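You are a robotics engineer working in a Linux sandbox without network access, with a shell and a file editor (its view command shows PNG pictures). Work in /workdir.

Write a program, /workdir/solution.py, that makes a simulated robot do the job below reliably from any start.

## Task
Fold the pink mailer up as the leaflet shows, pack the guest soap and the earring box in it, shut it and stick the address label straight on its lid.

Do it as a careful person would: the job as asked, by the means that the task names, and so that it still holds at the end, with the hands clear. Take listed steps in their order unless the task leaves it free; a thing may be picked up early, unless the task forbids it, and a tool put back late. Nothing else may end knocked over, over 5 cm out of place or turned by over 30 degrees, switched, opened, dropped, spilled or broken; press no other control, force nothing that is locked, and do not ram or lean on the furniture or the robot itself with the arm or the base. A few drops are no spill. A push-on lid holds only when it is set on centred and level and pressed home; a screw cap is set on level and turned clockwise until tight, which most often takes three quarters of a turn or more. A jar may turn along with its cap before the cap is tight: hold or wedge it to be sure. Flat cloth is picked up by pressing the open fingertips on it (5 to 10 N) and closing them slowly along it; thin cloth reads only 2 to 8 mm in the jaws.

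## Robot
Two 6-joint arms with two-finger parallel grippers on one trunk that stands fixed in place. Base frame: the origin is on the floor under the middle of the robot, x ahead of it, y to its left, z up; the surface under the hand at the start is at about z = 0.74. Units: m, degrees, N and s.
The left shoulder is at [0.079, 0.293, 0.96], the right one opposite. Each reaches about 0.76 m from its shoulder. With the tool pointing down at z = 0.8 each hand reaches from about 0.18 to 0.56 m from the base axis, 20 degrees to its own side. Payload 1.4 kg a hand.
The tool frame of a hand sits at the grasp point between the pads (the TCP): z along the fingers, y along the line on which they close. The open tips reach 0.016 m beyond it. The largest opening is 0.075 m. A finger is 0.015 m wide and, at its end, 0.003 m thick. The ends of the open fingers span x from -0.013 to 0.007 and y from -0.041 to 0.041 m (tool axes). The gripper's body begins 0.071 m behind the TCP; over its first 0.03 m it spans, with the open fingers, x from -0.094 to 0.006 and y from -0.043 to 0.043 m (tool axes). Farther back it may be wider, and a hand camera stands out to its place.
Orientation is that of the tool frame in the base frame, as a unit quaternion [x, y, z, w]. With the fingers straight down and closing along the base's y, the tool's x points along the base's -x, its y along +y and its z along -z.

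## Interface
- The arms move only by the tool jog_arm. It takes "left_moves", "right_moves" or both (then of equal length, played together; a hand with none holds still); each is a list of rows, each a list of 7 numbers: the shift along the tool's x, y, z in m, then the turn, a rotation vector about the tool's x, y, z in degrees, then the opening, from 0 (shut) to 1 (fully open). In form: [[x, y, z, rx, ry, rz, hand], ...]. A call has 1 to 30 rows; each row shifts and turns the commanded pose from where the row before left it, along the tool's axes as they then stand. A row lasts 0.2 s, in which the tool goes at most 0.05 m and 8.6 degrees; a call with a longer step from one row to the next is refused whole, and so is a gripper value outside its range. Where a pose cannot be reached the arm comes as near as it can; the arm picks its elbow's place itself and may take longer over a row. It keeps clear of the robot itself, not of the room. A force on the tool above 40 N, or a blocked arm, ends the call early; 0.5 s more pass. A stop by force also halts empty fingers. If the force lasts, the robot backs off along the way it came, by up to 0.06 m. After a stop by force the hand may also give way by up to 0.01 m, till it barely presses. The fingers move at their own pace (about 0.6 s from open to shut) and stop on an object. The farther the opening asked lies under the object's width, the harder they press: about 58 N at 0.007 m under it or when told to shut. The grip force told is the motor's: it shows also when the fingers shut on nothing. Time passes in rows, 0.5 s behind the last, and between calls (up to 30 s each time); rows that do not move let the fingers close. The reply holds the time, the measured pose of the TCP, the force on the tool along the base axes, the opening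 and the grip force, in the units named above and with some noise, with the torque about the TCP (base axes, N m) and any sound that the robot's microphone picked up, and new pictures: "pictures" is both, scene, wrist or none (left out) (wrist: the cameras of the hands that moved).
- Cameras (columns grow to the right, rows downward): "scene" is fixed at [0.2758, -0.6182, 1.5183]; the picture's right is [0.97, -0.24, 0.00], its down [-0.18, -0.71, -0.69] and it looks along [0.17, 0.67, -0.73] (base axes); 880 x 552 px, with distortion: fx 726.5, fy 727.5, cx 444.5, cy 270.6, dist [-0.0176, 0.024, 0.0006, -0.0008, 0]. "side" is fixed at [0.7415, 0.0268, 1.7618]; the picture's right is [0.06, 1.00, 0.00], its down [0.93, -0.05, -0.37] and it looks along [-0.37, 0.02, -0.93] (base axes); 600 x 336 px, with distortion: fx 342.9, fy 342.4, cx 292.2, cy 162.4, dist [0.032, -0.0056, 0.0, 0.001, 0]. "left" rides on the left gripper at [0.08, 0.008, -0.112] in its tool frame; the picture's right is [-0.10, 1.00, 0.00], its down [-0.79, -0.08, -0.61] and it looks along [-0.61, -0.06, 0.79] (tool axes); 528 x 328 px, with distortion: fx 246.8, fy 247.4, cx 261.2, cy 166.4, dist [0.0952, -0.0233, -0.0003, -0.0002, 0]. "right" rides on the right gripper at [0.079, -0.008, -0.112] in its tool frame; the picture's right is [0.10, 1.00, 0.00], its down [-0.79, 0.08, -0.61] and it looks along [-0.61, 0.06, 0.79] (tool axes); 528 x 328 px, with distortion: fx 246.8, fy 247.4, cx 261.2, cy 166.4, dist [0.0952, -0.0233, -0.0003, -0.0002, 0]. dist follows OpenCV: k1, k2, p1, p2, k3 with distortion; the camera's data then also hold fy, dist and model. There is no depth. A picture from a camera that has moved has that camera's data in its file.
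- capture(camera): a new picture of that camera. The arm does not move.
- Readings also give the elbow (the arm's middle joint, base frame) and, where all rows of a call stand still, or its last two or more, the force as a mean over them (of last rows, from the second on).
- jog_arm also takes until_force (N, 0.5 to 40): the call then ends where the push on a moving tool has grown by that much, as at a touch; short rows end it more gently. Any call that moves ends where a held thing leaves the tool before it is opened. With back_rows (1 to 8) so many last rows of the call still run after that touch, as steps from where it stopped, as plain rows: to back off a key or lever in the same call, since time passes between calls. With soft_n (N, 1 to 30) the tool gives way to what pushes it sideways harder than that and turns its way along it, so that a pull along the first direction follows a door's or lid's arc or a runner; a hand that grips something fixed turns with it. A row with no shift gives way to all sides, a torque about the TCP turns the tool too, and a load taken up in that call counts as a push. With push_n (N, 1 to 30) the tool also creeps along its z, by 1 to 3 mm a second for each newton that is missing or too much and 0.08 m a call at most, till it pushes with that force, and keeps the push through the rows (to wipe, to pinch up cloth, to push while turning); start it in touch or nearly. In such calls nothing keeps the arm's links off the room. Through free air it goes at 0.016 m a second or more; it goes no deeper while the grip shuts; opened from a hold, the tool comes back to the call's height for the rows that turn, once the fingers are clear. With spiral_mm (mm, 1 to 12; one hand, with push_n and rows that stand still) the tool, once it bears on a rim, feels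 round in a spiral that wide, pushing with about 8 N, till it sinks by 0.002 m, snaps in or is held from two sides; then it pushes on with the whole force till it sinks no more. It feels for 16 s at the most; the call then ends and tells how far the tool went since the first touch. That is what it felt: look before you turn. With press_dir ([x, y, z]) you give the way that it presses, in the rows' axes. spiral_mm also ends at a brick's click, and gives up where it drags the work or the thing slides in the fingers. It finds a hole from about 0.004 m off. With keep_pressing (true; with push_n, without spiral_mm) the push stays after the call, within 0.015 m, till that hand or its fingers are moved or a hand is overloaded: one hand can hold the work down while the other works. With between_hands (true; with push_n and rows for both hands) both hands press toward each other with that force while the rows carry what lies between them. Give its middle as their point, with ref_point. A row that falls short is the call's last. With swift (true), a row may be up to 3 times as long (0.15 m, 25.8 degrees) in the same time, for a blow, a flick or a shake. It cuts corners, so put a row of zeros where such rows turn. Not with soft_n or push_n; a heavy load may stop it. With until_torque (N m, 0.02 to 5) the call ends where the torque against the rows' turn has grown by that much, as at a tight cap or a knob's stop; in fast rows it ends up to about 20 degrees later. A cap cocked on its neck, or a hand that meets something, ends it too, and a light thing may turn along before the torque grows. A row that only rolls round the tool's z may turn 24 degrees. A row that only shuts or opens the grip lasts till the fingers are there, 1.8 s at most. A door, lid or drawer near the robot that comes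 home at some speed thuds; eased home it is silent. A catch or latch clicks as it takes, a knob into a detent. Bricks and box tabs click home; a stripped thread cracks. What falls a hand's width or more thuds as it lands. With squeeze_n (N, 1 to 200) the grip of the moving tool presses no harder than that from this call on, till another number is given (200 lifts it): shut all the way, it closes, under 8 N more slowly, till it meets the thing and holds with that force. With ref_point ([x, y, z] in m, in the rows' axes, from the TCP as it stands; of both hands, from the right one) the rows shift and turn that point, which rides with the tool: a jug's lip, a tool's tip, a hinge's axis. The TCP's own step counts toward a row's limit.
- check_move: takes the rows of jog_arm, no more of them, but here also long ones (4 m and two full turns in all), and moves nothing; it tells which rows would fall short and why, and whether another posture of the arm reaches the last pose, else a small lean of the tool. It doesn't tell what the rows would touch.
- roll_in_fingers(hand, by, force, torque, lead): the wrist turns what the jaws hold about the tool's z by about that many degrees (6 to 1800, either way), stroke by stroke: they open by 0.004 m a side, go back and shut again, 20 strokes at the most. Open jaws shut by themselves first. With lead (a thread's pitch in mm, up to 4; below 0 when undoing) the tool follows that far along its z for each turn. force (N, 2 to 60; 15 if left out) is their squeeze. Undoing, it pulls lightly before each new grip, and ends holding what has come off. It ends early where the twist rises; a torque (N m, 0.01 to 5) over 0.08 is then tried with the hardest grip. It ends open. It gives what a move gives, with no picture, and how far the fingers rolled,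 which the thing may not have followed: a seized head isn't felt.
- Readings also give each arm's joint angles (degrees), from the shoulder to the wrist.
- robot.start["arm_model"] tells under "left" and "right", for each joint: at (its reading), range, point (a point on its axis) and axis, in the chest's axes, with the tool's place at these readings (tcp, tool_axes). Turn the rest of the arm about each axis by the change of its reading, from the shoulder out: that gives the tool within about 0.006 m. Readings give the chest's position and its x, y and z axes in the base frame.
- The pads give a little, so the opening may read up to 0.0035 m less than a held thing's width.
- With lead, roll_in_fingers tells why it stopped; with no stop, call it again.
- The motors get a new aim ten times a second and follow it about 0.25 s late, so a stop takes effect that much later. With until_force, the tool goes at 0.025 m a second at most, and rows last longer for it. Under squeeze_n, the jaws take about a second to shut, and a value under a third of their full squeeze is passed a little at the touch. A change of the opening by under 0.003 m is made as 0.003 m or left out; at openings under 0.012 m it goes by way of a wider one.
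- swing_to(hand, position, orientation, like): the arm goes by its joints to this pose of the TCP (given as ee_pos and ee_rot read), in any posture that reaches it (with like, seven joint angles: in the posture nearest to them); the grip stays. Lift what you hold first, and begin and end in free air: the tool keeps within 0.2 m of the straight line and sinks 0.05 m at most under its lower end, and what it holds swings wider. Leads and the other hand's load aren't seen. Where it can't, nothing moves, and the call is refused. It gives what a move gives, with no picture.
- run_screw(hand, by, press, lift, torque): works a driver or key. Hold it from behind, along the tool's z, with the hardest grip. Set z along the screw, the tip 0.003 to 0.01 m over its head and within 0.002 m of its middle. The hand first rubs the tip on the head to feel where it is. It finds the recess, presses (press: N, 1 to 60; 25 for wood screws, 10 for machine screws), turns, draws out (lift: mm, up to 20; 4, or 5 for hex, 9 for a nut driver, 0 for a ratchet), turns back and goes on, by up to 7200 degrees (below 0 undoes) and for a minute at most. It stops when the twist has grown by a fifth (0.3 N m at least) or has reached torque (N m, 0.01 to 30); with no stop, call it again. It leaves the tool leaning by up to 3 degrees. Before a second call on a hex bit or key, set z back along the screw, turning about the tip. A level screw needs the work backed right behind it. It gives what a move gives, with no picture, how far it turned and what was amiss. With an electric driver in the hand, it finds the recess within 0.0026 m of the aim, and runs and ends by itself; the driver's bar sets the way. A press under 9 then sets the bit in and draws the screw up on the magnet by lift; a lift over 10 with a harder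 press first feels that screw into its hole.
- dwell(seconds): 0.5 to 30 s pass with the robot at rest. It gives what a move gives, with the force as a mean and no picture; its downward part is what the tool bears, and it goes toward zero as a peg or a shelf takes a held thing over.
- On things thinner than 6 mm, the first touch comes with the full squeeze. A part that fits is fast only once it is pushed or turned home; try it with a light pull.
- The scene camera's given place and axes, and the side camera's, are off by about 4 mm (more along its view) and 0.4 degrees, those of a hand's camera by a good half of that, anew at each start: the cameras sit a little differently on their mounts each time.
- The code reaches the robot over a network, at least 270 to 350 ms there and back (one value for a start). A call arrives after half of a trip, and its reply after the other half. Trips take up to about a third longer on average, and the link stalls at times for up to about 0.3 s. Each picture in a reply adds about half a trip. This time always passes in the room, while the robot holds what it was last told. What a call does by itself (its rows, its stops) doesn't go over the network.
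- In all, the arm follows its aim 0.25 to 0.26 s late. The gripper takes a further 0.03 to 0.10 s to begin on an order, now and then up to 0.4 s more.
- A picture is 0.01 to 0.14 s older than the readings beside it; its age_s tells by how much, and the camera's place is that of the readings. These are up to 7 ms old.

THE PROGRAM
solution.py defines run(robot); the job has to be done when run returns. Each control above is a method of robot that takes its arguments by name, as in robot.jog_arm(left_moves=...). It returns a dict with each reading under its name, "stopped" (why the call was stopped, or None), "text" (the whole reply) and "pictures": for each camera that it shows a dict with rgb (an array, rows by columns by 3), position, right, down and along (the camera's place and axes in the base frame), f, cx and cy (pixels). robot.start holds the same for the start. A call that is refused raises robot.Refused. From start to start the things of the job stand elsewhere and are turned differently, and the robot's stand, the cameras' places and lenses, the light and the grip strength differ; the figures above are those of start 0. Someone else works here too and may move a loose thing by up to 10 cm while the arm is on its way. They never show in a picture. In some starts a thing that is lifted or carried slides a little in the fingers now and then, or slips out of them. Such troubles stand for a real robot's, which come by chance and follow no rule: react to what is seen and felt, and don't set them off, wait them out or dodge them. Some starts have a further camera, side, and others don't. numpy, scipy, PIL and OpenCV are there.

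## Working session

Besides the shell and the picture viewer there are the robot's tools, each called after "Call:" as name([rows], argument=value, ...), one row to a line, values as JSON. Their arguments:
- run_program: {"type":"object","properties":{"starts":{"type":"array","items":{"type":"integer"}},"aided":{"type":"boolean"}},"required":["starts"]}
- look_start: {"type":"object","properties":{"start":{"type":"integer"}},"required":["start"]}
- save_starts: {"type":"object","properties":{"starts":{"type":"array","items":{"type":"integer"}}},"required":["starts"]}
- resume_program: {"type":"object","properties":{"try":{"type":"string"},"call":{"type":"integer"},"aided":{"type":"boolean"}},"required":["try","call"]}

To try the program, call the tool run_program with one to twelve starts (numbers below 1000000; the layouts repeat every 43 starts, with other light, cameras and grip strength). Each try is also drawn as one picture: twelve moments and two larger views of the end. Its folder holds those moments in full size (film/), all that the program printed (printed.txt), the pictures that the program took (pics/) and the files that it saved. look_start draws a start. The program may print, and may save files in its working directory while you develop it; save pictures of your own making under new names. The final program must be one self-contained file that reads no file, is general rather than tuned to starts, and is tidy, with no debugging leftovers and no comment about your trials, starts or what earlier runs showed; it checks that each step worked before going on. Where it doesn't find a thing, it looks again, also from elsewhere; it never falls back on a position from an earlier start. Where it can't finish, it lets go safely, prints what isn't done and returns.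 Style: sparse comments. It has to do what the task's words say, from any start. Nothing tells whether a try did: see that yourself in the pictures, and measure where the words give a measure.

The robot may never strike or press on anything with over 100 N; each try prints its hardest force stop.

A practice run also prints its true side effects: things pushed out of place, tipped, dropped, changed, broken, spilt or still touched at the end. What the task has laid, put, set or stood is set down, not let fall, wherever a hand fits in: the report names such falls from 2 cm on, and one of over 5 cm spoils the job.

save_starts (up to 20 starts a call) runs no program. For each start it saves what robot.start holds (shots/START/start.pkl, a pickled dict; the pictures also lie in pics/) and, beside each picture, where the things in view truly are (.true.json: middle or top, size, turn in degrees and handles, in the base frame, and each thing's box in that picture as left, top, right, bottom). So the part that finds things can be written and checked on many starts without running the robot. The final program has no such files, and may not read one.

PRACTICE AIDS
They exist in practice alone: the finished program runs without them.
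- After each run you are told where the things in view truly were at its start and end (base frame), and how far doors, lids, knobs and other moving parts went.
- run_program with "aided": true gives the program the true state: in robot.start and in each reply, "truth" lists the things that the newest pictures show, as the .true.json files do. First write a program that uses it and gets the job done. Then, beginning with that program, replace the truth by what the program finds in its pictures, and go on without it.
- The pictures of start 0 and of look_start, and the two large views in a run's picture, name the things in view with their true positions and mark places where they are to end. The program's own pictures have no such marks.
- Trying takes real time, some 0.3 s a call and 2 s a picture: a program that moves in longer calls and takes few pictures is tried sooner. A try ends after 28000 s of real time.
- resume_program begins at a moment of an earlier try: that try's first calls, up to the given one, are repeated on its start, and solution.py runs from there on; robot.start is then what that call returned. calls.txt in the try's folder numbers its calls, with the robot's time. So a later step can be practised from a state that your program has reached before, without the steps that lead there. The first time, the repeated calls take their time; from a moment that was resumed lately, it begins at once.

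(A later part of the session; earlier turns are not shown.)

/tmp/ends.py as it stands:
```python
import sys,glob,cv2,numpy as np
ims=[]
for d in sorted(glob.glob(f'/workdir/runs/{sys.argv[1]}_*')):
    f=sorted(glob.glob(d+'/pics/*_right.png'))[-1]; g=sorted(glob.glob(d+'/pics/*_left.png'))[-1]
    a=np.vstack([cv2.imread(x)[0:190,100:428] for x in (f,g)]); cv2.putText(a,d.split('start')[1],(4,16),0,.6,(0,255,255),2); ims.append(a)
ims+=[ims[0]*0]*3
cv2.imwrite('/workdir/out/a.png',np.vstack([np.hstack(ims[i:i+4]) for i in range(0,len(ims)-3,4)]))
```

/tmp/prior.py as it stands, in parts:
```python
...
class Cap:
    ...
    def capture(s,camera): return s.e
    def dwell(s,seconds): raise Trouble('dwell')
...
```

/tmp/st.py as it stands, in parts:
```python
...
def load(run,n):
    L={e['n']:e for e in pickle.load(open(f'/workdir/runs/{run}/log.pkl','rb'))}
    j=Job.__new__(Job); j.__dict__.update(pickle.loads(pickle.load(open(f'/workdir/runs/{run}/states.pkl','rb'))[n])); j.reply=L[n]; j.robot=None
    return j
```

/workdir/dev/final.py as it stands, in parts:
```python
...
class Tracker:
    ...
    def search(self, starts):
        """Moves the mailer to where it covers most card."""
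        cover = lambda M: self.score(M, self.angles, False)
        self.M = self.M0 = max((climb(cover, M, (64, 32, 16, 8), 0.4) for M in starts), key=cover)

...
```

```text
truly, parts that move: pink mailer right lid wing turns from 90 (shut) to 0 (open) degrees: 0 at the start, 0 to 172 on the way, 103.2 at the end; pink mailer left back ear turns from 90 (shut) to 0 (open) degrees: 0 at the start, 0 to 172 on the way, 89.5 at the end; pink mailer left inner wall turns from 90 (shut) to 0 (open) degrees: -0 at the start, -0 to 110.3 on the way, 97.7 at the end; pink mailer left wall top turns from 90 (shut) to 0 (open) degrees: -0 at the start, -0.1 to 98.7 on the way, 81.5 at the end; pink mailer left lid wing turns from 90 (shut) to 0 (open) degrees: 0 at the start, 0 to 172 on the way, 102.2 at the end; pink mailer tuck flap turns from 90 (shut) to 0 (open) degrees: -0 at the start, -0 to 122.7 on the way, 88.1 at the end; pink mailer left outer wall turns from 90 (shut) to 0 (open) degrees: -0 at the start, -0 to 90.4 on the way, 89.6 at the end; pink mailer lid turns from 90 (shut) to 0 (open) degrees: -0 at the start, -2.1 to 91.5 on the way, 91.5 at the end
The mailer is packed, shut and labelled.

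start 557: the program ran to its end; ended at 745 s after 235 calls; force stops 0; side effects: none; picture: runs/082_start557/film.png
truly, at the start (base frame, m): pink mailer middle [0.454, -0.046, 0.741], turned -31.0 degrees; guest soap middle [0.51, 0.408, 0.749], turned 47.0 degrees; pink mailer inside top [0.456, -0.043, 0.743], turned -31.0 degrees; earring box middle [0.396, 0.364, 0.749], turned -163.0 degrees; address label middle [0.441, -0.35, 0.815], turned -90.0 degrees; pink mailer left front ear middle [0.316, -0.058, 0.741], turned to -0.0 degrees (shut 90.0, open 0.0); pink mailer front wall middle [0.412, -0.117, 0.741], turned to 0.0 degrees (shut 90.0, open 0.0); pink mailer left outer wall middle [0.347, 0.017, 0.741], turned to -0.0 degrees (shut 90.0, open 0.0); pink mailer left wall top middle [0.318, 0.034, 0.741], turned to -0.0 degrees (shut 90.0, open 0.0); pink mailer left inner wall middle [0.29, 0.051, 0.741], turned to -0.0 degrees (shut 90.0, open 0.0); pink mailer right front ear middle [0.51, -0.173, 0.741], turned to -0.0 degrees (shut 90.0, open 0.0); pink mailer left back ear middle [0.398, 0.08, 0.741], turned to 0.0 degrees (shut 90.0, open 0.0); pink mailer back wall middle [0.496, 0.025, 0.741], turned to -0.0 degrees (shut 90.0, open 0.0); pink mailer left lid wing middle [0.447, 0.147, 0.741], turned to 0.0 degrees (shut 90.0, open 0.0); pink mailer right outer wall middle [0.561, -0.109, 0.741], turned to -0.0 degrees (shut 90.0, open 0.0); label feeder middle [0.491, -0.35, 0.777], turned -90.0 degrees
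truly, at the end (base frame, m): pink mailer middle [0.413, 0.011, 0.741], turned -58.0 degrees; guest soap middle [0.399, 0.043, 0.752], turned 33.0 degrees; pink mailer inside top [0.417, 0.013, 0.743], turned -58.0 degrees; earring box middle [0.436, -0.005, 0.752], turned -147.0 degrees; address label middle [0.425, -0.006, 0.802], turned -59.0 degrees; pink mailer left wall top middle [0.366, 0.087, 0.803], turned to 81.4 degrees (shut 90.0, open 0.0); pink mailer left outer wall middle [0.364, 0.09, 0.772], turned to 89.6 degrees (shut 90.0, open 0.0); pink mailer left back ear middle [0.39, 0.102, 0.77], turned to 89.5 degrees (shut 90.0, open 0.0); pink mailer left inner wall middle [0.368, 0.084, 0.774], turned to 97.9 degrees (shut 90.0, open 0.0); pink mailer left lid wing middle [0.374, 0.077, 0.778], turned to 101.9 degrees (shut 90.0, open 0.0); pink mailer right wall top middle [0.461, -0.066, 0.802], turned to 93.3 degrees (shut 90.0, open 0.0); pink mailer left front ear middle [0.341, 0.072, 0.771], turned to 89.7 degrees (shut 90.0, open 0.0); pink mailer right lid wing middle [0.455, -0.054, 0.778], turned to 103.1 degrees (shut 90.0, open 0.0); pink mailer right outer wall middle [0.462, -0.069, 0.772], turned to 89.6 degrees (shut 90.0, open 0.0); pink mailer right inner wall middle [0.459, -0.063, 0.772], turned to 86.0 degrees (shut 90.0, open 0.0); pink mailer front wall middle [0.369, -0.017, 0.772], turned to 89.3 degrees (shut 90.0, open 0.0)
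truly, parts that move: pink mailer left front ear turns from 90 (shut) to 0 (open) degrees: -0 at the start, -40.3 to 172 on the way, 89.7 at the end; pink mailer front wall turns from 90 (shut) to 0 (open) degrees: 0 at the start, 0 to 149.8 on the way, 89.3 at the end; pink mailer left outer wall turns from 90 (shut) to 0 (open) degrees: -0 at the start, -0 to 90.4 on the way, 89.6 at the end; pink mailer left wall top turns from 90 (shut) to 0 (open) degrees: -0 at the start, -0.1 to 99 on the way, 81.4 at the end; pink mailer left inner wall turns from 90 (shut) to 0 (open) degrees: -0 at the start, -0 to 109.7 on the way, 97.9 at the end; pink mailer right front ear turns from 90 (shut) to 0 (open) degrees: -0 at the start, -40.3 to 172 on the way, 89.5 at the end; pink mailer left back ear turns from 90 (shut) to 0 (open) degrees: 0 at the start, 0 to 172 on the way, 89.5 at the end; pink mailer back wall turns from 90 (shut) to 0 (open) degrees: -0 at the start, -0.1 to 92.6 on the way, 91.2 at the end
The mailer is packed, shut and labelled.
```

```bash
cd /workdir; for d in runs/082_*; do echo "== ${d: -3}: $(cut -c1-130 $d/printed.txt | tr '\n' '|')"; done; python3 /tmp/ends.py 082
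```

```text
== 518: The mailer is packed, shut and labelled.|
== 521: trying again: the fingers missed the label|The mailer is packed, shut and labelled.|
== 527: trying again: the front wall did not come up|The mailer is packed, shut and labelled.|
== 528: The mailer is packed, shut and labelled.|
== 530: The mailer is packed, shut and labelled.|
== 532: trying again: the earring box slipped out of the fingers|folding the ears and the front wall: fold front failed: it did not take|folding the ears and the front wall: fold front ear failed: it did not take|trying again: a side wall did not come up|trying again: a side wall did not come up|locking the side walls: build walls failed: a side wall did not come up|Not done: locking the side walls; packing the soap and the earring box; shutting the lid; sticking the label on|
== 545: The mailer is packed, shut and labelled.|
== 546: trying again: a flap is out of reach|The mailer is packed, shut and labelled.|
== 547: The mailer is packed, shut and labelled.|
== 550: The mailer is packed, shut and labelled.|
== 553: The mailer is packed, shut and labelled.|
== 557: The mailer is packed, shut and labelled.|
```

View /workdir/out/a.png

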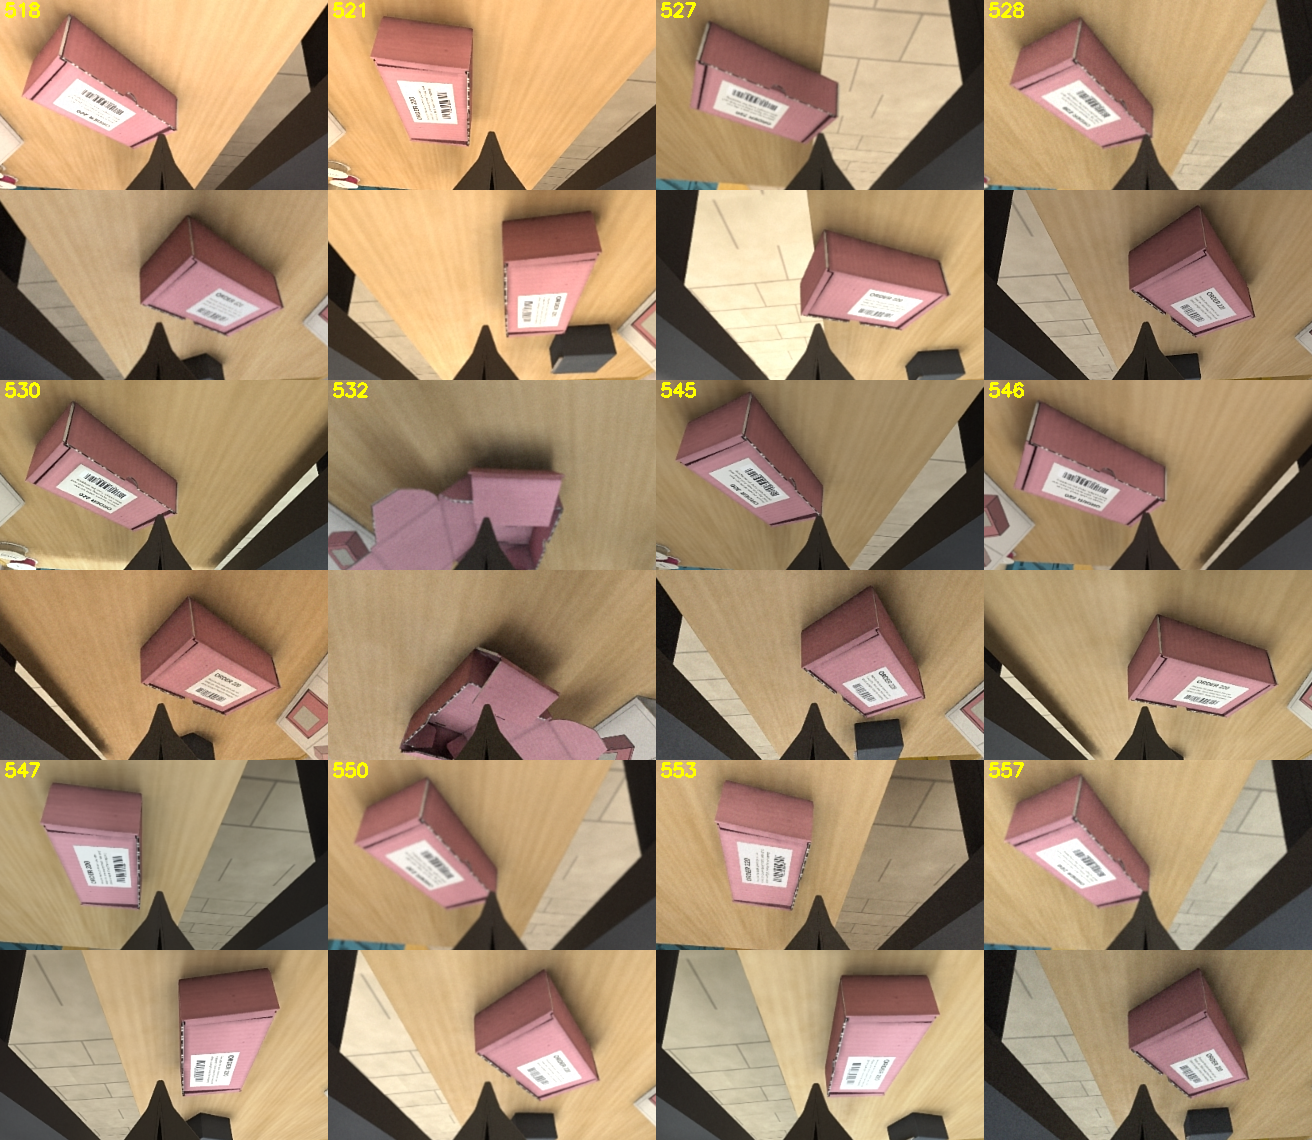

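```bash
cd /workdir
awk 'NR>=30 && NR<=135 {printf "%s:%.0f%s ", $1,$2,substr($4,1,1)}' runs/082_start532/calls.txt; echo; ls runs/082_start532/pics | sed 's/_.*//' | uniq | head -70 | tr '\n' ' '; cat /tmp/up.py; ls runs | grep -E "start(16|59|102|145|188|231|274|317|360|403|446|489|532)$"; grep -n "dwell" runs/082_start532/calls.txt | head
```

```text
30:79c 31:83j 32:84j 33:86j 34:90j 35:92j 36:94j 37:98j 38:100j 39:102j 40:105j 41:106j 42:110j 43:114j 44:116j 45:119j 46:121j 47:123j 48:125j 49:128j 50:132j 51:134j 52:136j 53:139j 54:143j 55:148j 56:151j 57:154j 58:156j 59:160j 60:164j 61:169j 62:172j 63:174j 64:177j 65:181j 66:186j 67:187j 68:188c 69:195j 70:197j 71:202j 72:206j 73:211j 74:215j 75:218j 76:219c 77:222j 78:222c 79:223c 80:226j 81:228j 82:230j 83:232j 84:260d 85:263j 86:266j 87:271j 88:275j 89:279j 90:279c 91:280c 92:282j 93:284j 94:298d 95:300j 96:304j 97:308j 98:312j 99:316j 100:316c 101:317c 102:319j 103:321j 104:335d 105:337j 106:341j 107:345j 108:350j 109:353j 110:353c 111:354c 112:356j 113:358j 114:373d 115:375j 116:379j 117:381j 118:388j 119:390j 120:390c 121:393j 122:397j 123:401j 124:405j 125:408j 126:408c 127:409c 128:411j 129:413j 130:425d 131:428j 132:431j 133:437j 134:444j 135:447j 
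000 001 002 004 005 007 008 010 011 013 014 024 026 027 036 040 041 042 045 046 048 057 062 064 067 070 072 074 081 082 088 091 092 097 099 101 103 105 106 115 116 120 121 127 128 132 133 139 140 144 145 151 152 154 155 158 159 162 163 169 170 175 176 180 182 186 187 192 193 195 import sys,cv2,numpy as np
ims=[]
for a in sys.argv[2:]:
    im=cv2.resize(cv2.imread(f'/workdir/runs/{sys.argv[1]}/pics/{a}.png'),(528,328),interpolation=cv2.INTER_AREA); cv2.putText(im,a,(4,14),0,.5,(0,255,255),1); ims.append(im)
ims+=[ims[0]*0]*(-len(ims)%3); cv2.imwrite('/workdir/out/a.png',np.vstack([np.hstack(ims[i:i+3]) for i in range(0,len(ims),3)]))
059_start188
060_start188
066_start274
067_start274
068_start317
075_start489
076_start489
077_start489
078_start489
079_start489
080_start489
082_start532
84:84 260.5 s dwell
94:94 297.7 s dwell
104:104 334.9 s dwell
114:114 372.9 s dwell
130:130 425.4 s dwell
167:167 577.8 s dwell
234:234 757.5 s dwell
244:244 788.4 s dwell
280:280 862.8 s dwell
288:288 885.2 s dwell
```

```bash
cd /workdir; ls runs/082_start532/pics | grep png | grep -E "^(07|08|09|10)" | tr '\n' ' '; ls runs/082_start532/film; ls runs/066_start274 runs/067_start274 runs/060_start188| tr '\n' ' '; for r in 066_start274 060_start188 081_start534; do echo $r; grep "fold_front:\|let_up" runs/$r/log.txt | awk '/fold_front:/{f=1} f' | cut -c1-150 | head -9; done
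```

```text
070_left.png 070_right.png 072_left.png 072_right.png 074_left.png 074_right.png 081_left.png 081_right.png 082_left.png 082_right.png 088_left.png 088_right.png 091_right.png 092_left.png 097_left.png 097_right.png 099_left.png 099_right.png 101_right.png 103_left.png 105_left.png 106_right.png 00_0s.png
01_33s.png
02_72s.png
03_110s.png
04_156s.png
05_232s.png
06_393s.png
07_578s.png
08_757s.png
09_885s.png
10_1036s.png
11_1182s.png
runs/060_start188: calls.txt film film.png log.pkl log.txt pics printed.txt sights.pkl solution.py states.pkl  runs/066_start274: calls.txt film film.png log.pkl log.txt pics printed.txt sights.pkl solution.py states.pkl  runs/067_start274: calls.txt film film.png log.pkl log.txt pics printed.txt sights.pkl solution.py states.pkl 066_start274
57 188s fold_front:430 l[-38.9 -41.2  32.7] F[-3 -3  2] w74.9 M(10,-2,-3,t24) B=24 F=1 LBE=91 LFE=0 LT=-0 LW=2 L=0 RBE=89 RT=-0 RW=2 RWg=0
63 202s fold_front:440 l[-37.1  -0.   59.8] F[-1 -5  2] w29.5 r[43.4  5.3  5.6] F[ 4  3 23] w0.0 M(10,1,-3) B=23 F=0 LBE=91 LFE=0 LT=-0 LW=1 RBE=89 RF
TROUBLE the front wall did not come up ['fold_front:445']
71 222s fold_front:430 l[-36.8 -46.   33.3] F[-1 -5  1] w74.9 M(9,2,-2,t22) B=22 F=0 LBE=91 LFE=0 LT=-0 LW=3 L=12 RBE=89 RT=-0 RW=4 RWg=0
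77 234s fold_front:440 l[-36.  -15.2  53.4] F[ 0 -8  2] w29.9 r[32.6 18.4  5.7] F[ 2  5 22] w0.0 M(8,4,-4) B=23 F=116 LBE=91 LFE=0 LT=-0 LW=0 L=0 RBE=
80 237s fold_front:448 l[-35.4  -2.1  35.9] F[-1 -7 12] w24.1 r[30.9 21.   7.4] F[ 0  2 21] w0.0 M(9,3,-2) B=23 F=144 LBE=91 LFE=-20 LT=-0 LW=0 L=0 RB
81 239s fold_front:451 l[-35.8  -1.2  34.9] F[ 0 -7 10] w24.1 M(9,3,-2) B=23 F=146 LBE=91 LFE=-27 LT=-0 LW=0 L=0 RBE=89 RFE=-27 RT=-0 RW=0
82 241s fold_front:451 l[-36.1   0.1  32.6] F[ 1 -7 12] w24.1 M(9,3,-2) B=23 F=149 LBE=91 LFE=-35 LT=-0 LW=0 L=0 RBE=89 RFE=-35 RT=-0 RW=0
83 243s fold_front:451 l[-36.8   2.5  28.8] F[ 3 -5 10] w24.5 M(9,3,-2) B=23 F=155 LBE=91 LFE=-57 LT=-0 LW=0 L=0 RBE=89 RFE=-57 RT=-0 RW=0
060_start188
89 253s fold_front:428 l[-37.4 -37.3  25.1] F[-1 -2  1] w75.0 M(10,-3,-2,t24) B=24 F=1 LBE=91 LFE=0 LT=-0 LW=2 L=0 RBE=90 RT=-0 RW=2 RWg=0
94 262s fold_front:438 l[-35.9   0.7  58.9] F[ 0 -4  1] w30.1 r[40.3 11.5  6.5] F[ 2  3 20] w0.0 M(5,18,-15) B=22 F=2 LBE=91 LFE=0 LT=-0 LW=0 RBE=90 R
TROUBLE the front wall did not come up ['fold_front:443']
99 277s fold_front:428 l[-36.3 -40.7  25.6] F[ 0 -4  1] w75.0 M(12,2,-2,t22) B=22 F=2 LBE=91 LFE=0 LT=-0 LW=2 L=18 RBE=89 RT=-0 RW=4 RWg=0
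104 286s fold_front:438 l[-37.2 -14.   52.6] F[-1 -7  2] w29.9 r[29.9 17.7  6. ] F[ 0  3 19] w0.0 M(7,4,-4) B=23 F=117 LBE=91 LFE=0 LT=-0 LW=0 L=6 RBE
107 289s fold_front:446 l[-36.   -3.2  34.7] F[ 0 -9 11] w24.4 r[27.5 17.7  7.7] F[ 3 -1 17] w0.0 M(8,1,-3) B=23 F=145 LBE=91 LFE=-22 LT=-0 LW=0 L=6 R
108 291s fold_front:447 l[-37.3  -2.1  33.1] F[-1 -4 10] w24.2 M(8,1,-3) B=23 F=147 LBE=91 LFE=-29 LT=-0 LW=0 L=6 RBE=89 RFE=-29 RT=-0 RW=0
109 320s fold_front:451 l[-37.6  -1.3  32.6] F[-1 -5  9] w24.2 r[27.6 18.   7.8] F[ 0  1 17] w0.0 M(8,1,-3) B=23 F=149 LBE=91 LFE=-35 LT=-0 LW=0 L=6 R
110 322s let_up:373 l[-35.7 -68.   84.5] F[ 0  4 -1] w24.2 r[27.7 18.   7.9] F[ 0  0 18] w0.0 M(8,1,-3) B=23 F=89 LBE=91 LFE=-18 LW=0 L=6 RBE=89 RFE=-
081_start534
55 176s fold_front:439 l[-38.6 -40.6  38.5] F[-1 -3  1] w75.0 M(-11,5,2,t24) B=24 F=1 LBE=91 LFE=0 LT=-0 LW=0 L=0 RBE=90 RT=-0 RW=0 RWg=0
58 182s fold_front:449 l[-43.4 -19.8  55. ] F[-3 -8  2] w30.2 r[30.7 23.1  0.9] F[-2  2 18] w0.0 M(-13,10,-5) B=23 F=92 LBE=91 LFE=0 LT=-0 LW=0 L=0 RB
61 186s fold_front:457 l[-37.   -0.2  40. ] F[ 0 -8  7] w24.4 r[33.1 23.7  1.8] F[-1  1 18] w0.0 M(-10,4,1) B=23 F=139 LBE=91 LFE=-8 LT=-0 LW=0 L=0 RB
62 188s fold_front:460 l[-37.5   0.7  39.4] F[ 2 -8  8] w24.6 M(-11,4,1) B=23 F=140 LBE=91 LFE=-10 LT=-0 LW=0 L=0 RBE=90 RFE=-10 RT=-0 RW=0
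63 190s fold_front:460 l[-38.6   2.4  37.8] F[ 4 -7  9] w24.6 M(-11,4,1) B=23 F=142 LBE=91 LFE=-15 LT=-0 LW=0 L=0 RBE=90 RFE=-15 RT=-0 RW=0
64 219s fold_front:465 l[-38.6   3.3  37.5] F[ 5 -5  8] w24.6 r[33.  24.2  1.9] F[ 0  1 18] w0.0 M(-11,5,1) B=23 F=143 LBE=91 LFE=-19 LT=-0 LW=0 L=0 R
65 221s let_up:384 l[-34.8 -68.6  91.5] F[ 1  3 -1] w24.4 r[33.  24.1  1.9] F[ 0  0 19] w0.0 M(-11,5,1) B=23 F=85 LBE=91 LFE=-7 L=0 RBE=90 RFE=-7 RI=0
```

```bash
cd /workdir; python3 - <<'E'
import cv2,numpy as np
d='runs/082_start532/'
a=[cv2.resize(cv2.imread(d+p),(528,328),interpolation=cv2.INTER_AREA) for p in ('film/05_232s.png','pics/081_left.png','pics/082_left.png','pics/088_left.png','pics/091_right.png','pics/092_left.png')]
cv2.imwrite('out/a.png',np.vstack([np.hstack(a[:3]),np.hstack(a[3:])]))
print(cv2.imread(d+'film/05_232s.png').shape)
E
cat > /tmp/x3.py <<'E'
import pickle
def run(robot):
    r=robot.dwell(seconds=0.5)
    for c in ('left','right','scene'):
        t=robot.capture(camera=c).get('truth') or []
        print(c,[(x['name'][12:],x.get('now')) for x in t if 'now' in x and abs(x['now'])>3],[(x['centre'],x['yaw'],x['tilt']) for x in t if x['name']=='pink mailer'])
E
python3 - <<'E'
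import json,glob
for p in sorted(glob.glob('/workdir/runs/082_start532/pics/08[128]_*.json'))[:2]: print(p[-14:],json.load(open(p)))
E
```

```text
(400, 640, 3)
/081_left.json {'position': [0.3328, 0.3048, 0.9892], 'right': [0.9644, 0.2431, 0.1046], 'down': [0.0194, -0.459, 0.8882], 'along': [0.2639, -0.8545, -0.4474], 'f': 246.8, 'cx': 261.2, 'cy': 166.4, 'fy': 247.4, 'dist': [0.0952, -0.0233, -0.0003, -0.0002, 0], 'model': 'radial', 'age_s': 0.043}
081_right.json {'position': [0.3105, -0.3233, 0.9972], 'right': [-0.9413, 0.3349, 0.0417], 'down': [0.2065, 0.4739, 0.856], 'along': [0.267, 0.8143, -0.5153], 'f': 246.8, 'cx': 261.2, 'cy': 166.4, 'fy': 247.4, 'dist': [0.0952, -0.0233, -0.0003, -0.0002, 0], 'model': 'radial', 'age_s': 0.032}
```

View /workdir/out/a.png

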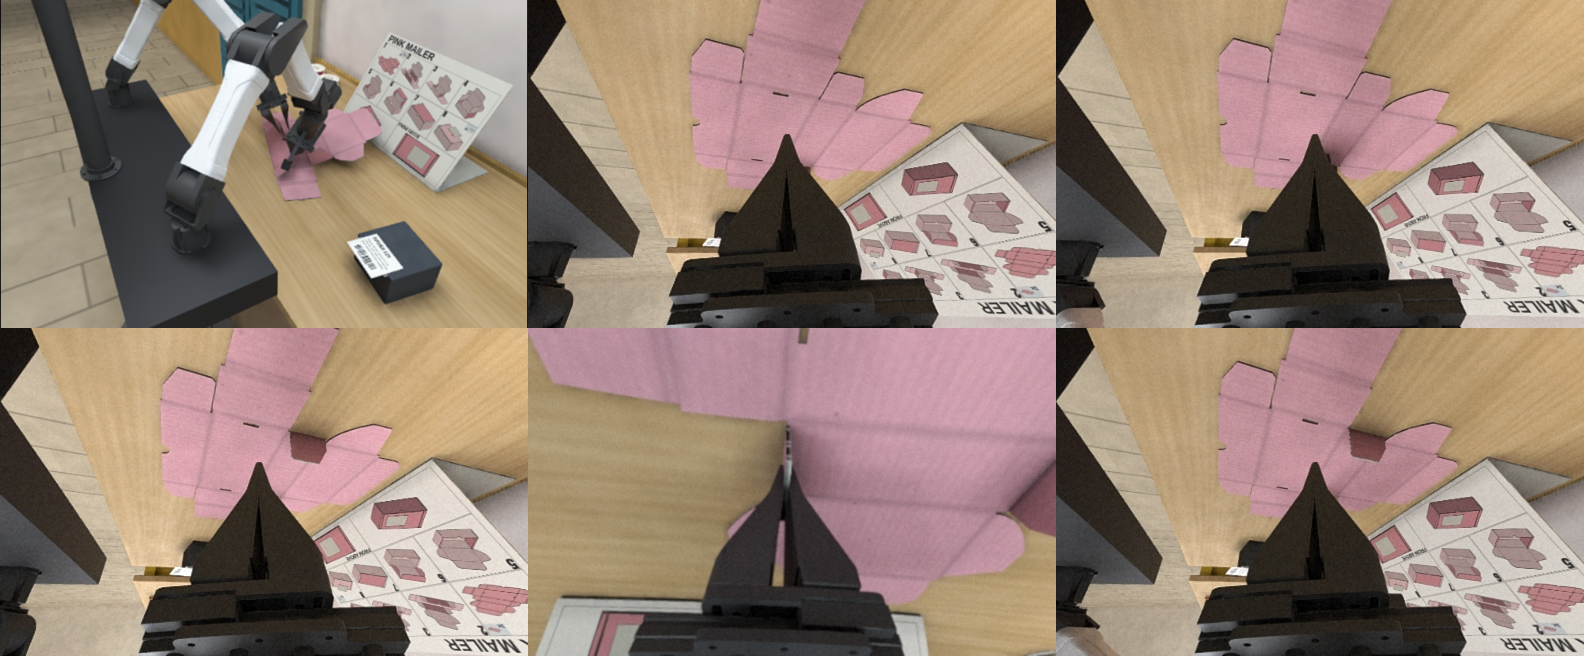

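```bash
cd /workdir; ls runs/082_start532/pics | grep png | grep -E "^(10[5-9]|11|12|13)" | tr '\n' ' '; python3 /tmp/up.py 082_start532 105_left 106_right 115_right 116_left 120_left 121_right 2>&1 | tail -1
```

```text
105_left.png 106_right.png 115_left.png 115_right.png 116_left.png 116_right.png 120_left.png 121_right.png 127_left.png 127_right.png 128_left.png 128_right.png 132_left.png 133_right.png 139_left.png 139_right.png 
```

View /workdir/out/a.png

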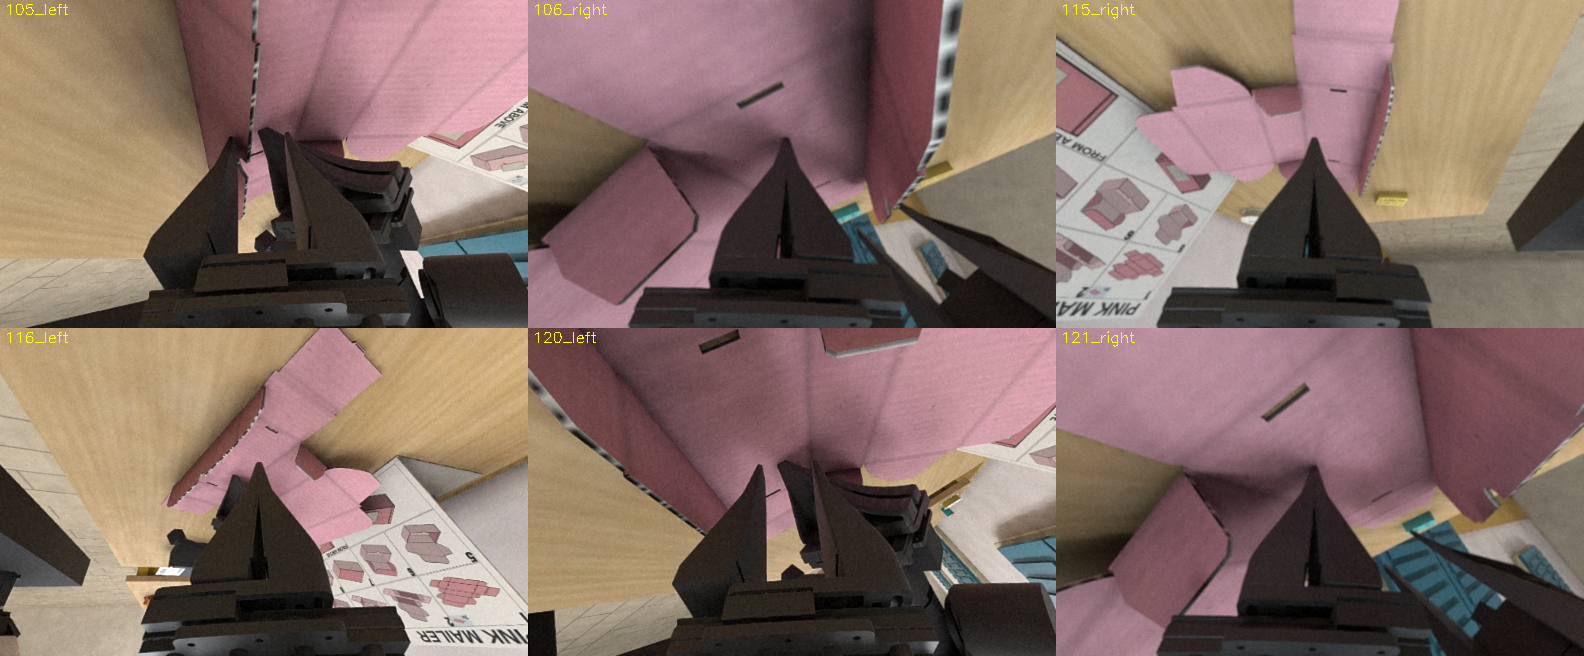

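```bash
cd /workdir; cmp solution.py dev/final_082.py && echo same; grep -n "def fold_front" dev/job.py; grep -n "def scoop" dev/job.py; grep -n "def trim_front" dev/job.py
```

```text
same
427:    def fold_front(self, hand):
488:    def fold_front_ear(self, hand):
419:    def scoop(self, hand, crease, R, u, z, tilt=29):
600:    def trim_front(self, hold, least=85.7, most=90.3):
```

```bash
cd /workdir; python3 - <<'E'
import re
s=open('dev/job.py').read()
for n in ['scoop','fold_front','trim_front']:
    m=re.search(r'    def %s\(.*?(?=\n    def )'%n,s,re.S) or re.search(r'def %s\(.*?(?=\ndef )'%n,s,re.S)
    print(m.group(0) if m else n+' none')
    print('-----')
E
```

```text
    def scoop(self, hand, crease, R, u, z, tilt=29):
        """Slides one open finger down past a raised edge at (u, z) and in under it."""
        slope, low = sin(tilt) / cos(tilt), np.clip(z / 3.4, 8, 16)
        stroke = Stroke(self, hand, crease.tilted(R, tilt), -crease.inward, OPEN)
        stroke.arrive(crease.point(u - 12 - 10 * slope, z + 10), 125)
        stroke.to(crease.point(u - 9 + (z - low) * slope, low), step=15)
        return stroke.to(crease.point(u + 3 + (z - low) * slope, low))

-----
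    def fold_front(self, hand):
        """Gets a finger under the front wall while the base is rocked up, then folds the wall right over."""
        s = SIDE[hand]
        crease, R = Crease((s * 40, -51.5), Y, 60.5), upright(-s * X, 26)
        on_base = lambda: self.pin(OTHER[hand], (-s * 30, 21), 22, 50, lean=33, tilt=-4, heading=35, above=26)
        raised = self.angles["front"] > 25
        pin = on_base() if raised else self.pin(OTHER[hand], (-s * 25, 84), 12, lean=32, tilt=-4, heading=30, above=28)
        self.rock(not raised)
        self.watch(pin, self.aside(hand))
        pin.stay()
        _, y, z = at(self.in_panel("front"), (0, -112, 0))
        stroke = self.scoop(hand, crease, R, y + 51.5, min(z, 60))
        self.run(stroke)
        if not raised:
            pin = on_base()
            self.rock(False)
            self.angles["front"] = 12
            self.watch(pin, unsure=["front"])
            pin.stay()
        self.carry(stroke, pin, crease, R, (
            (34, 16, 28, OPEN, 0, 4), (56, 14, 28, 65, 0, 5), (76, 14, 24, 50, 0, 6),
            (94, 13, 21, 38, 0, 6), (112, 13, 21, 30, 0, 6)))
        self.run(stroke, pin)
        self.chase(stroke, pin, 10)
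        self.angles["front"] = 95
        self.locate("front")
        if self.angles["front"] < 70:
            raise Trouble("the front wall did not come up")
        pin.stay()
        self.carry(stroke, pin, crease, R, ((134, 10, 21, 25, 0, 7), (143, 10, 21, 25, 0, 11)))
        self.run(stroke.wait(1), pin.to(force=-19 * Z, rows=2))
        # A crease sets the more, the farther and the longer it is bent.
        for force in (20, 27, 33, 37):
            self.run(stroke.rebase().to(force=force * crease.along(240), rows=3).wait(2))
            _, y, z = stroke.reached()
            bend = 180 - np.degrees(np.arctan2(z - CARD, y + 51.5))
            if bend > 148.5 + 3 * (self.attempt and raised) or np.linalg.norm(self.reply[hand + "_contact_force"]) > 23:
                break
        self.reply = self.robot.dwell(seconds=float(np.interp(bend, (150, 154, 158, 163), (28, 18, 9, 4))))
        ears = np.interp(bend, (148, 163), (-12, -44))
        self.angles.update({"front": 87, "left front ear": ears, "right front ear": ears})
        self.let_up(stroke, pin, crease, 135)

-----
    def trim_front(self, hold, least=85.7, most=90.3):
        """Nudges the front wall nearly upright. Leaning out, it lifts its ears against the side walls' tops;
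        leaning in, it stands in the inner walls' way."""
        front, force, y = 0, 0.8, -45
        for _ in range(6):
            if front > most:
                front = self.front_out(y)
                y += -1.3 if front > most else 1
            elif front < least:
                if front < 83 and force > 2 and self.angles["back"] > 76:
                    # The fingers that hold the back wall may stand in a front ear's way.
                    self.turn_back(hold.rebase(True), -8, 2, 14)
                    self.angles["back"] -= 6
                    self.watch(hold.wait(1))
                front = self.front_in(force)
                force += 1.1 if front < least else -0.8

-----
```

```bash
cd /workdir; sed -n 395,426p dev/job.py; echo ...; sed -n 464,660p dev/job.py
```

```text
            stroke = self.catch(hand, crease, R, pin)
            self.carry(stroke, pin, crease, R, [(angle, 0, 4, OPEN, share * thrust, 1)
                                                for angle, share in ((8, 0.8), (20, 1), (35, 1), (50, 0.8))])
            self.carry(stroke, pin, crease, R, ((68, 0, 6, 55, 5, 2), (88, 4, 12, 35, 3, 2)))
        else:
            stroke = Stroke(self, hand, crease.tilted(R, 20), -crease.inward, 35).arrive(crease.point(-58, 4), 70)
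            self.carry(stroke, pin, crease, R, [(angle, short, 20, 35, 0, 1) for angle, short in ((4, 4), (20, 7), (45, 10), (68, 10), (88, 10))])
        self.run(stroke, pin)
        self.carry(stroke, pin, crease, R, [(angle, 10, 20, 25, 0, push) for angle, push in ((108, 2), (130, 3), (150, 3), (171, 7))])
        self.run(stroke, pin)
        self.angles[hand + " back ear"] = 90
        self.let_up(stroke, pin, crease)

    def crease_back(self, hand):
        """Bends the back wall up once, so that the base rocks off the table when that wall is pressed down."""
        stroke, lean = self.take_back_ear(hand, 0, (34, 31), 0)
        self.haul(self.work, stroke)
        turn = 62 - lean
        self.turn_back(stroke, turn)
        self.run(stroke)
        self.turn_back(stroke, -0.55 * turn, 3)
        self.angles.update(base=18, back=0)
        self.run(stroke.to(gap=36).wait(1).by(vec(0, -15, 55), step=25))

    def scoop(self, hand, crease, R, u, z, tilt=29):
        """Slides one open finger down past a raised edge at (u, z) and in under it."""
        slope, low = sin(tilt) / cos(tilt), np.clip(z / 3.4, 8, 16)
        stroke = Stroke(self, hand, crease.tilted(R, tilt), -crease.inward, OPEN)
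        stroke.arrive(crease.point(u - 12 - 10 * slope, z + 10), 125)
        stroke.to(crease.point(u - 9 + (z - low) * slope, low), step=15)
        return stroke.to(crease.point(u + 3 + (z - low) * slope, low))

...
                break
        self.reply = self.robot.dwell(seconds=float(np.interp(bend, (150, 154, 158, 163), (28, 18, 9, 4))))
        ears = np.interp(bend, (148, 163), (-12, -44))
        self.angles.update({"front": 87, "left front ear": ears, "right front ear": ears})
        self.let_up(stroke, pin, crease, 135)

    def crease_side(self, hand):
        """Gets a finger under the end of a side flap while the base is rocked up, and bends the flap up."""
        s = SIDE[hand]
        self.rock(True)
        self.watch(self.pin(OTHER[hand], (-s * 30, 84), 14, 110, lean=18, tilt=-3, heading=10, above=30), self.aside(hand))
        base, flap = self.in_panel("base"), Crease((s * 93.3, -30), -s * X, 128)
        _, y, z = at(base, flap.origin)
        crease = Crease((s * 93.3, y), -s * X, 128)
        depth = self.intrusion(at(self.M, [(s * 295, y, 0) for y in (-30, 0, 30)])).max()
        lean, tilt = (10, 20) if depth > -16 else (3, 29)
        R = self.stance(hand, crease, rot(s * Z * 25 * (depth > 0 or self.attempt % 2)) @ Y, lean, (-130, 8, tilt))
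        stroke = self.scoop(hand, crease, R, -128, z + 128 * sin(self.angles[hand + " wall"]), tilt)
        for angle, radius in ((2, 112), (14, 110), (28, 110), (42, 110), (55, 110), (67, 110), (78, 110)):
            stroke.to(at(base, flap.arc(angle, radius)), force=1.5 * flap.along(angle + 90), step=22)
        self.run(stroke)
        self.angles[hand + " wall"] = 34
        self.run(stroke.to(at(base, flap.arc(56, 116)), step=25).to(at(base, flap.arc(46, 160)), step=22))

    def fold_front_ear(self, hand):
        s = SIDE[hand]
        if self.angles[OTHER[hand] + " front ear"] > 45:
            pin = self.pin(OTHER[hand], (-s * 48, 20), 17, lean=27, above=22)
        else:
            # The fingers' taper keeps the wall from leaning in, where its ear would catch on the side flap.
            pin = self.pin(OTHER[hand], (-s * 55, 12), 0, lean=32, tilt=0, above=30, down=False)
            pin.to((-s * 55, 12, 10), step=10).to((-s * 55, -34, 10)).to((-s * 55, -34, CARD)).to(force=-17 * Z, rows=2)
        self.rock(False)
        self.watch(pin, self.aside(hand))
        lean = max(0.0, 58 * cos(self.angles["front"]))
        key = lambda x, y, z, tilt, gap: ((s * x, y, z), rot(X * tilt) @ upright(-s * X, 28), gap)
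        first = lambda tilt: key(120, -97 - lean, 17, tilt, 0)
        tilt = next((tilt for tilt in (12, 8, 4) if self.reaches(hand, placed(self.M, *first(tilt)[:2]), room=9, margin=0)), 1)
        way = [first(tilt), key(128, -78, 16, tilt + 2, 0), key(134, -56, 16, 12 + tilt / 2, 0), key(130, -36, 17, 18, 0),
               key(118, -22, 22, 14, 42 + lean), key(97, -16, 26, 6, 42 + lean / 2), key(75, -22, 28, 0, 35),
               key(62, -34, 28, 0, 22)]
        stroke = Stroke(self, hand, way[0][1], Y).arrive(way[0][0])
        for k in way[1:]:
            stroke.to(*k)
        self.run(stroke)
        # The pinch turns the mailer a little, so the pinning fingertip has to be able to slip.
        pin.stay()
        self.run(stroke.wait(1).to(*key(58, -48, 28, 0, 4)).wait(1), pin.to(force=-8 * Z))
        self.angles[hand + " front ear"] = 92
        for p, R, gap in way[:3:-1]:
            stroke.to(p, R, gap + 3, step=18)
        pin.stay()
        self.run(stroke.by(Z * 65, step=30), pin.to(force=-14 * Z, rows=2))

    def take_back_ear(self, hand, angle, spot, lean):
        """Pinches a back ear at a spot (along the wall, off the wall) while the back wall stands at that angle."""
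        p = at(panel_poses({"back": angle})["back"], (SIDE[hand] * 88.5, 51.5 + spot[0], spot[1]))
        while lean < 20 and not self.reaches(hand, *(placed(M, p + 40 * Z, upright(Y, lean)) for M in (self.M, self.work))):
            lean += 2
        stroke = Stroke(self, hand, upright(Y, lean), gap=36).arrive(p, 115)
        self.run(stroke.to(gap=0).wait(1), squeeze_n=200)
        return stroke, lean

    def astray(self, goal, shift, turn):
        d = inv(self.M) @ goal
        return np.linalg.norm(d[:2, 3]) > shift or abs(yaw_of(d)) > turn

    def haul(self, goal, *strokes):
        """Slides the mailer to the goal by what the strokes' fingers hold."""
        for _ in range(2):
            if self.astray(goal, 10, 3):
                T = inv(self.M) @ goal
                for stroke in strokes:
                    stroke.to(at(T, stroke.p), T[:3, :3] @ stroke.R, force=-2 * Z, step=14).wait(1)
                self.M = goal
                self.watch(*strokes)
                for stroke in strokes:
                    stroke.rebase(True)

    def square(self):
        hand = "right" if self.angles["right back ear"] > 70 else "left"
        stroke, _ = self.take_back_ear(hand, self.angles["back"], (34, 31), 0)
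        self.haul(self.work, stroke)
        self.run(stroke.to(gap=36).wait(1).by(vec(0, -10, 55), step=25))

    def turn_back(self, stroke, by, steps=10, force=3):
        T = about(vec(0, 51.5, CARD / 2), X * by / steps)
        for _ in range(steps):
            stroke.to(at(T, stroke.p), T[:3, :3] @ stroke.R, force=-force * Z)

    def trim_back(self, stroke):
        """Leaves the lid leaning back a little, so that its wings stay clear of the side flaps."""
        for _ in range(4):
            lack = 85.5 - self.angles["back"] - np.clip(self.angles["lid"], -2, 5)
            if abs(lack) < 1.3:
                return
            self.turn_back(stroke, np.clip(1.2 * lack, -8, 15), 2, 14)
            self.angles["back"] += np.clip(lack, -6, 12)
            self.watch(stroke.wait(1))

    def raise_back(self, hand):
        """Turns the back wall up by its ears, hand over hand; this hand ends holding it down."""
        angle = self.angles["back"] * (self.angles["back"] > 28)
        first, lean = self.take_back_ear(OTHER[hand], angle, (34, 31), 0)
        if not angle:
            self.haul(self.work, first)
        turn = max(0, 56 - lean - angle)
        self.turn_back(first, turn)
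        self.angles.update(base=0, back=angle + turn)
        self.watch(first, unsure=["back"])
        second, _ = self.take_back_ear(hand, self.angles["back"], (38, 27), 4)
        self.haul(self.place_for(*ROLLING), first.rebase(True), second)
        self.run(first.to(gap=36).wait(1).by(vec(0, -12, 50), step=25))
        self.turn_back(second, 91 - self.angles["back"])
        self.angles["back"] = 86
        self.watch(second.to(force=-14 * Z, rows=2), self.aside(OTHER[hand]), unsure=["back", "lid"])
        if self.angles["back"] < 84:
            self.turn_back(second, min(20, 93 - self.angles["back"]))
            self.angles["back"] = 86
        self.watch(second.to(force=-16 * Z, rows=2).wait(1))
        return second

    def front_in(self, force):
        stroke = Stroke(self, "left", rot(X * 24) @ upright(X, 25)).arrive((-40, -78, 46), 80)
        self.run(stroke.to((-40, -53, 46), force=force * Y, step=7).wait(2))
        self.angles["front"] = 85
        self.watch(stroke.to((-40, -80, 52), step=10).by(vec(-40, 0, 50), step=25), unsure=["front"])
        return self.angles["front"]

    def front_out(self, y):
        stroke = Stroke(self, "left", upright(X, 25)).arrive((-40, -33, 53), 85)
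        self.run(stroke.to((-40, y, 53), step=6).wait(2))
        self.angles["front"] = 88
        self.watch(stroke.to((-40, -38, 56), step=10).by(vec(-10, 0, 25), step=25).by(vec(-30, -42, 20), step=25))
        return self.angles["front"]

    def trim_front(self, hold, least=85.7, most=90.3):
        """Nudges the front wall nearly upright. Leaning out, it lifts its ears against the side walls' tops;
        leaning in, it stands in the inner walls' way."""
        front, force, y = 0, 0.8, -45
        for _ in range(6):
            if front > most:
                front = self.front_out(y)
                y += -1.3 if front > most else 1
            elif front < least:
                if front < 83 and force > 2 and self.angles["back"] > 76:
                    # The fingers that hold the back wall may stand in a front ear's way.
                    self.turn_back(hold.rebase(True), -8, 2, 14)
                    self.angles["back"] -= 6
                    self.watch(hold.wait(1))
                front = self.front_in(force)
                force += 1.1 if front < least else -0.8

    def roll_side(self, hand):
        """Scoops a side flap up and turns its inner wall over the ears, down into the box."""
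        s = SIDE[hand]
        crease, R = Crease((s * 93.3, 18), -s * X, 61), upright(Y, 48)
        low, self.clicks = np.clip(self.angles[hand + " wall"] - 9, 4, 40), 0
        stroke = Stroke(self, hand, crease.tilted(R, 42), crease.inward).arrive(crease.arc(low, 146), 125)
        self.run(stroke.to(crease.arc(low, 112)))
        for angle, radius, gap in ((25, 110, 0), (40, 110, 0), (54, 108, 10), (68, 103, 30), (82, 98, 50), (94, 95, 62)):
            if angle > low:
                stroke.to(crease.arc(angle, radius), gap=gap, step=16)
        self.run(stroke.to(crease.point(24, 92), gap=70).to(crease.point(40, 78), crease.tilted(R, 40), 70))
        for u, z, tilt, gap in ((50, 57, 24, 63), (49, 36, 10, 56), (40, 25, 2, 46), (29, 22, 0, 35)):
            stroke.to(crease.point(u, z), crease.tilted(R, tilt), gap)
        self.run(stroke, squeeze_n=200)
        self.angles.update(zip(side_creases(hand), (89, 84, 94)))
        self.watch(stroke.to(crease.point(21, 21) - 4 * Y, upright(Y, 44), 25, rows=2).wait(1), unsure=[hand + " wall"])
        if self.angles[hand + " wall"] < 72 and not self.clicks:
            raise Trouble("a side wall did not come up")
        stroke.p, stroke.finger = stroke.p + s * X * stroke.gap / 2, 0
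        return stroke

    def side_bend(self, hand):
        return sum(self.angles[name] for name in side_creases(hand))

    def astride_side(self, hand):
        """Sets the fingers astride a side, rolling it first unless it already hangs in the box."""
        if self.angles[hand + " wall"] < 60 or self.side_bend(hand) < 215:
            return self.roll_side(hand)
        s, self.clicks = SIDE[hand], 0
        stroke = Stroke(self, hand, upright(Y, 44), gap=62).arrive((s * 90, 0, 85), 125)
        self.run(stroke.to((s * 90, 14, 45)).to((s * 88, 14, 21), gap=25).wait(1))
        return stroke

    def shut_on_side(self, stroke, squeeze, force=4):
        stroke.gap = 0
        stroke.to(stroke.p * (0, 1, 1) + SIDE[stroke.hand] * 90 * X).wait(2)
        self.run(stroke.to(force=-force * Z, rows=2).wait(2), squeeze_n=squeeze)
        if self.width(stroke.hand) > 12 and not self.clicks:
            self.run(stroke.to(force=3 * Z, rows=2).wait(3).to(force=-force * Z, rows=2).wait(1), squeeze_n=200)

    def stroke_side(self, stroke, squeeze, roll):
        """Strokes down with a light pinch, which draws the inner wall along till its tab clicks home."""
        s = SIDE[stroke.hand]
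        self.run(stroke.to(rows=2).wait(2), squeeze_n=squeeze)
```

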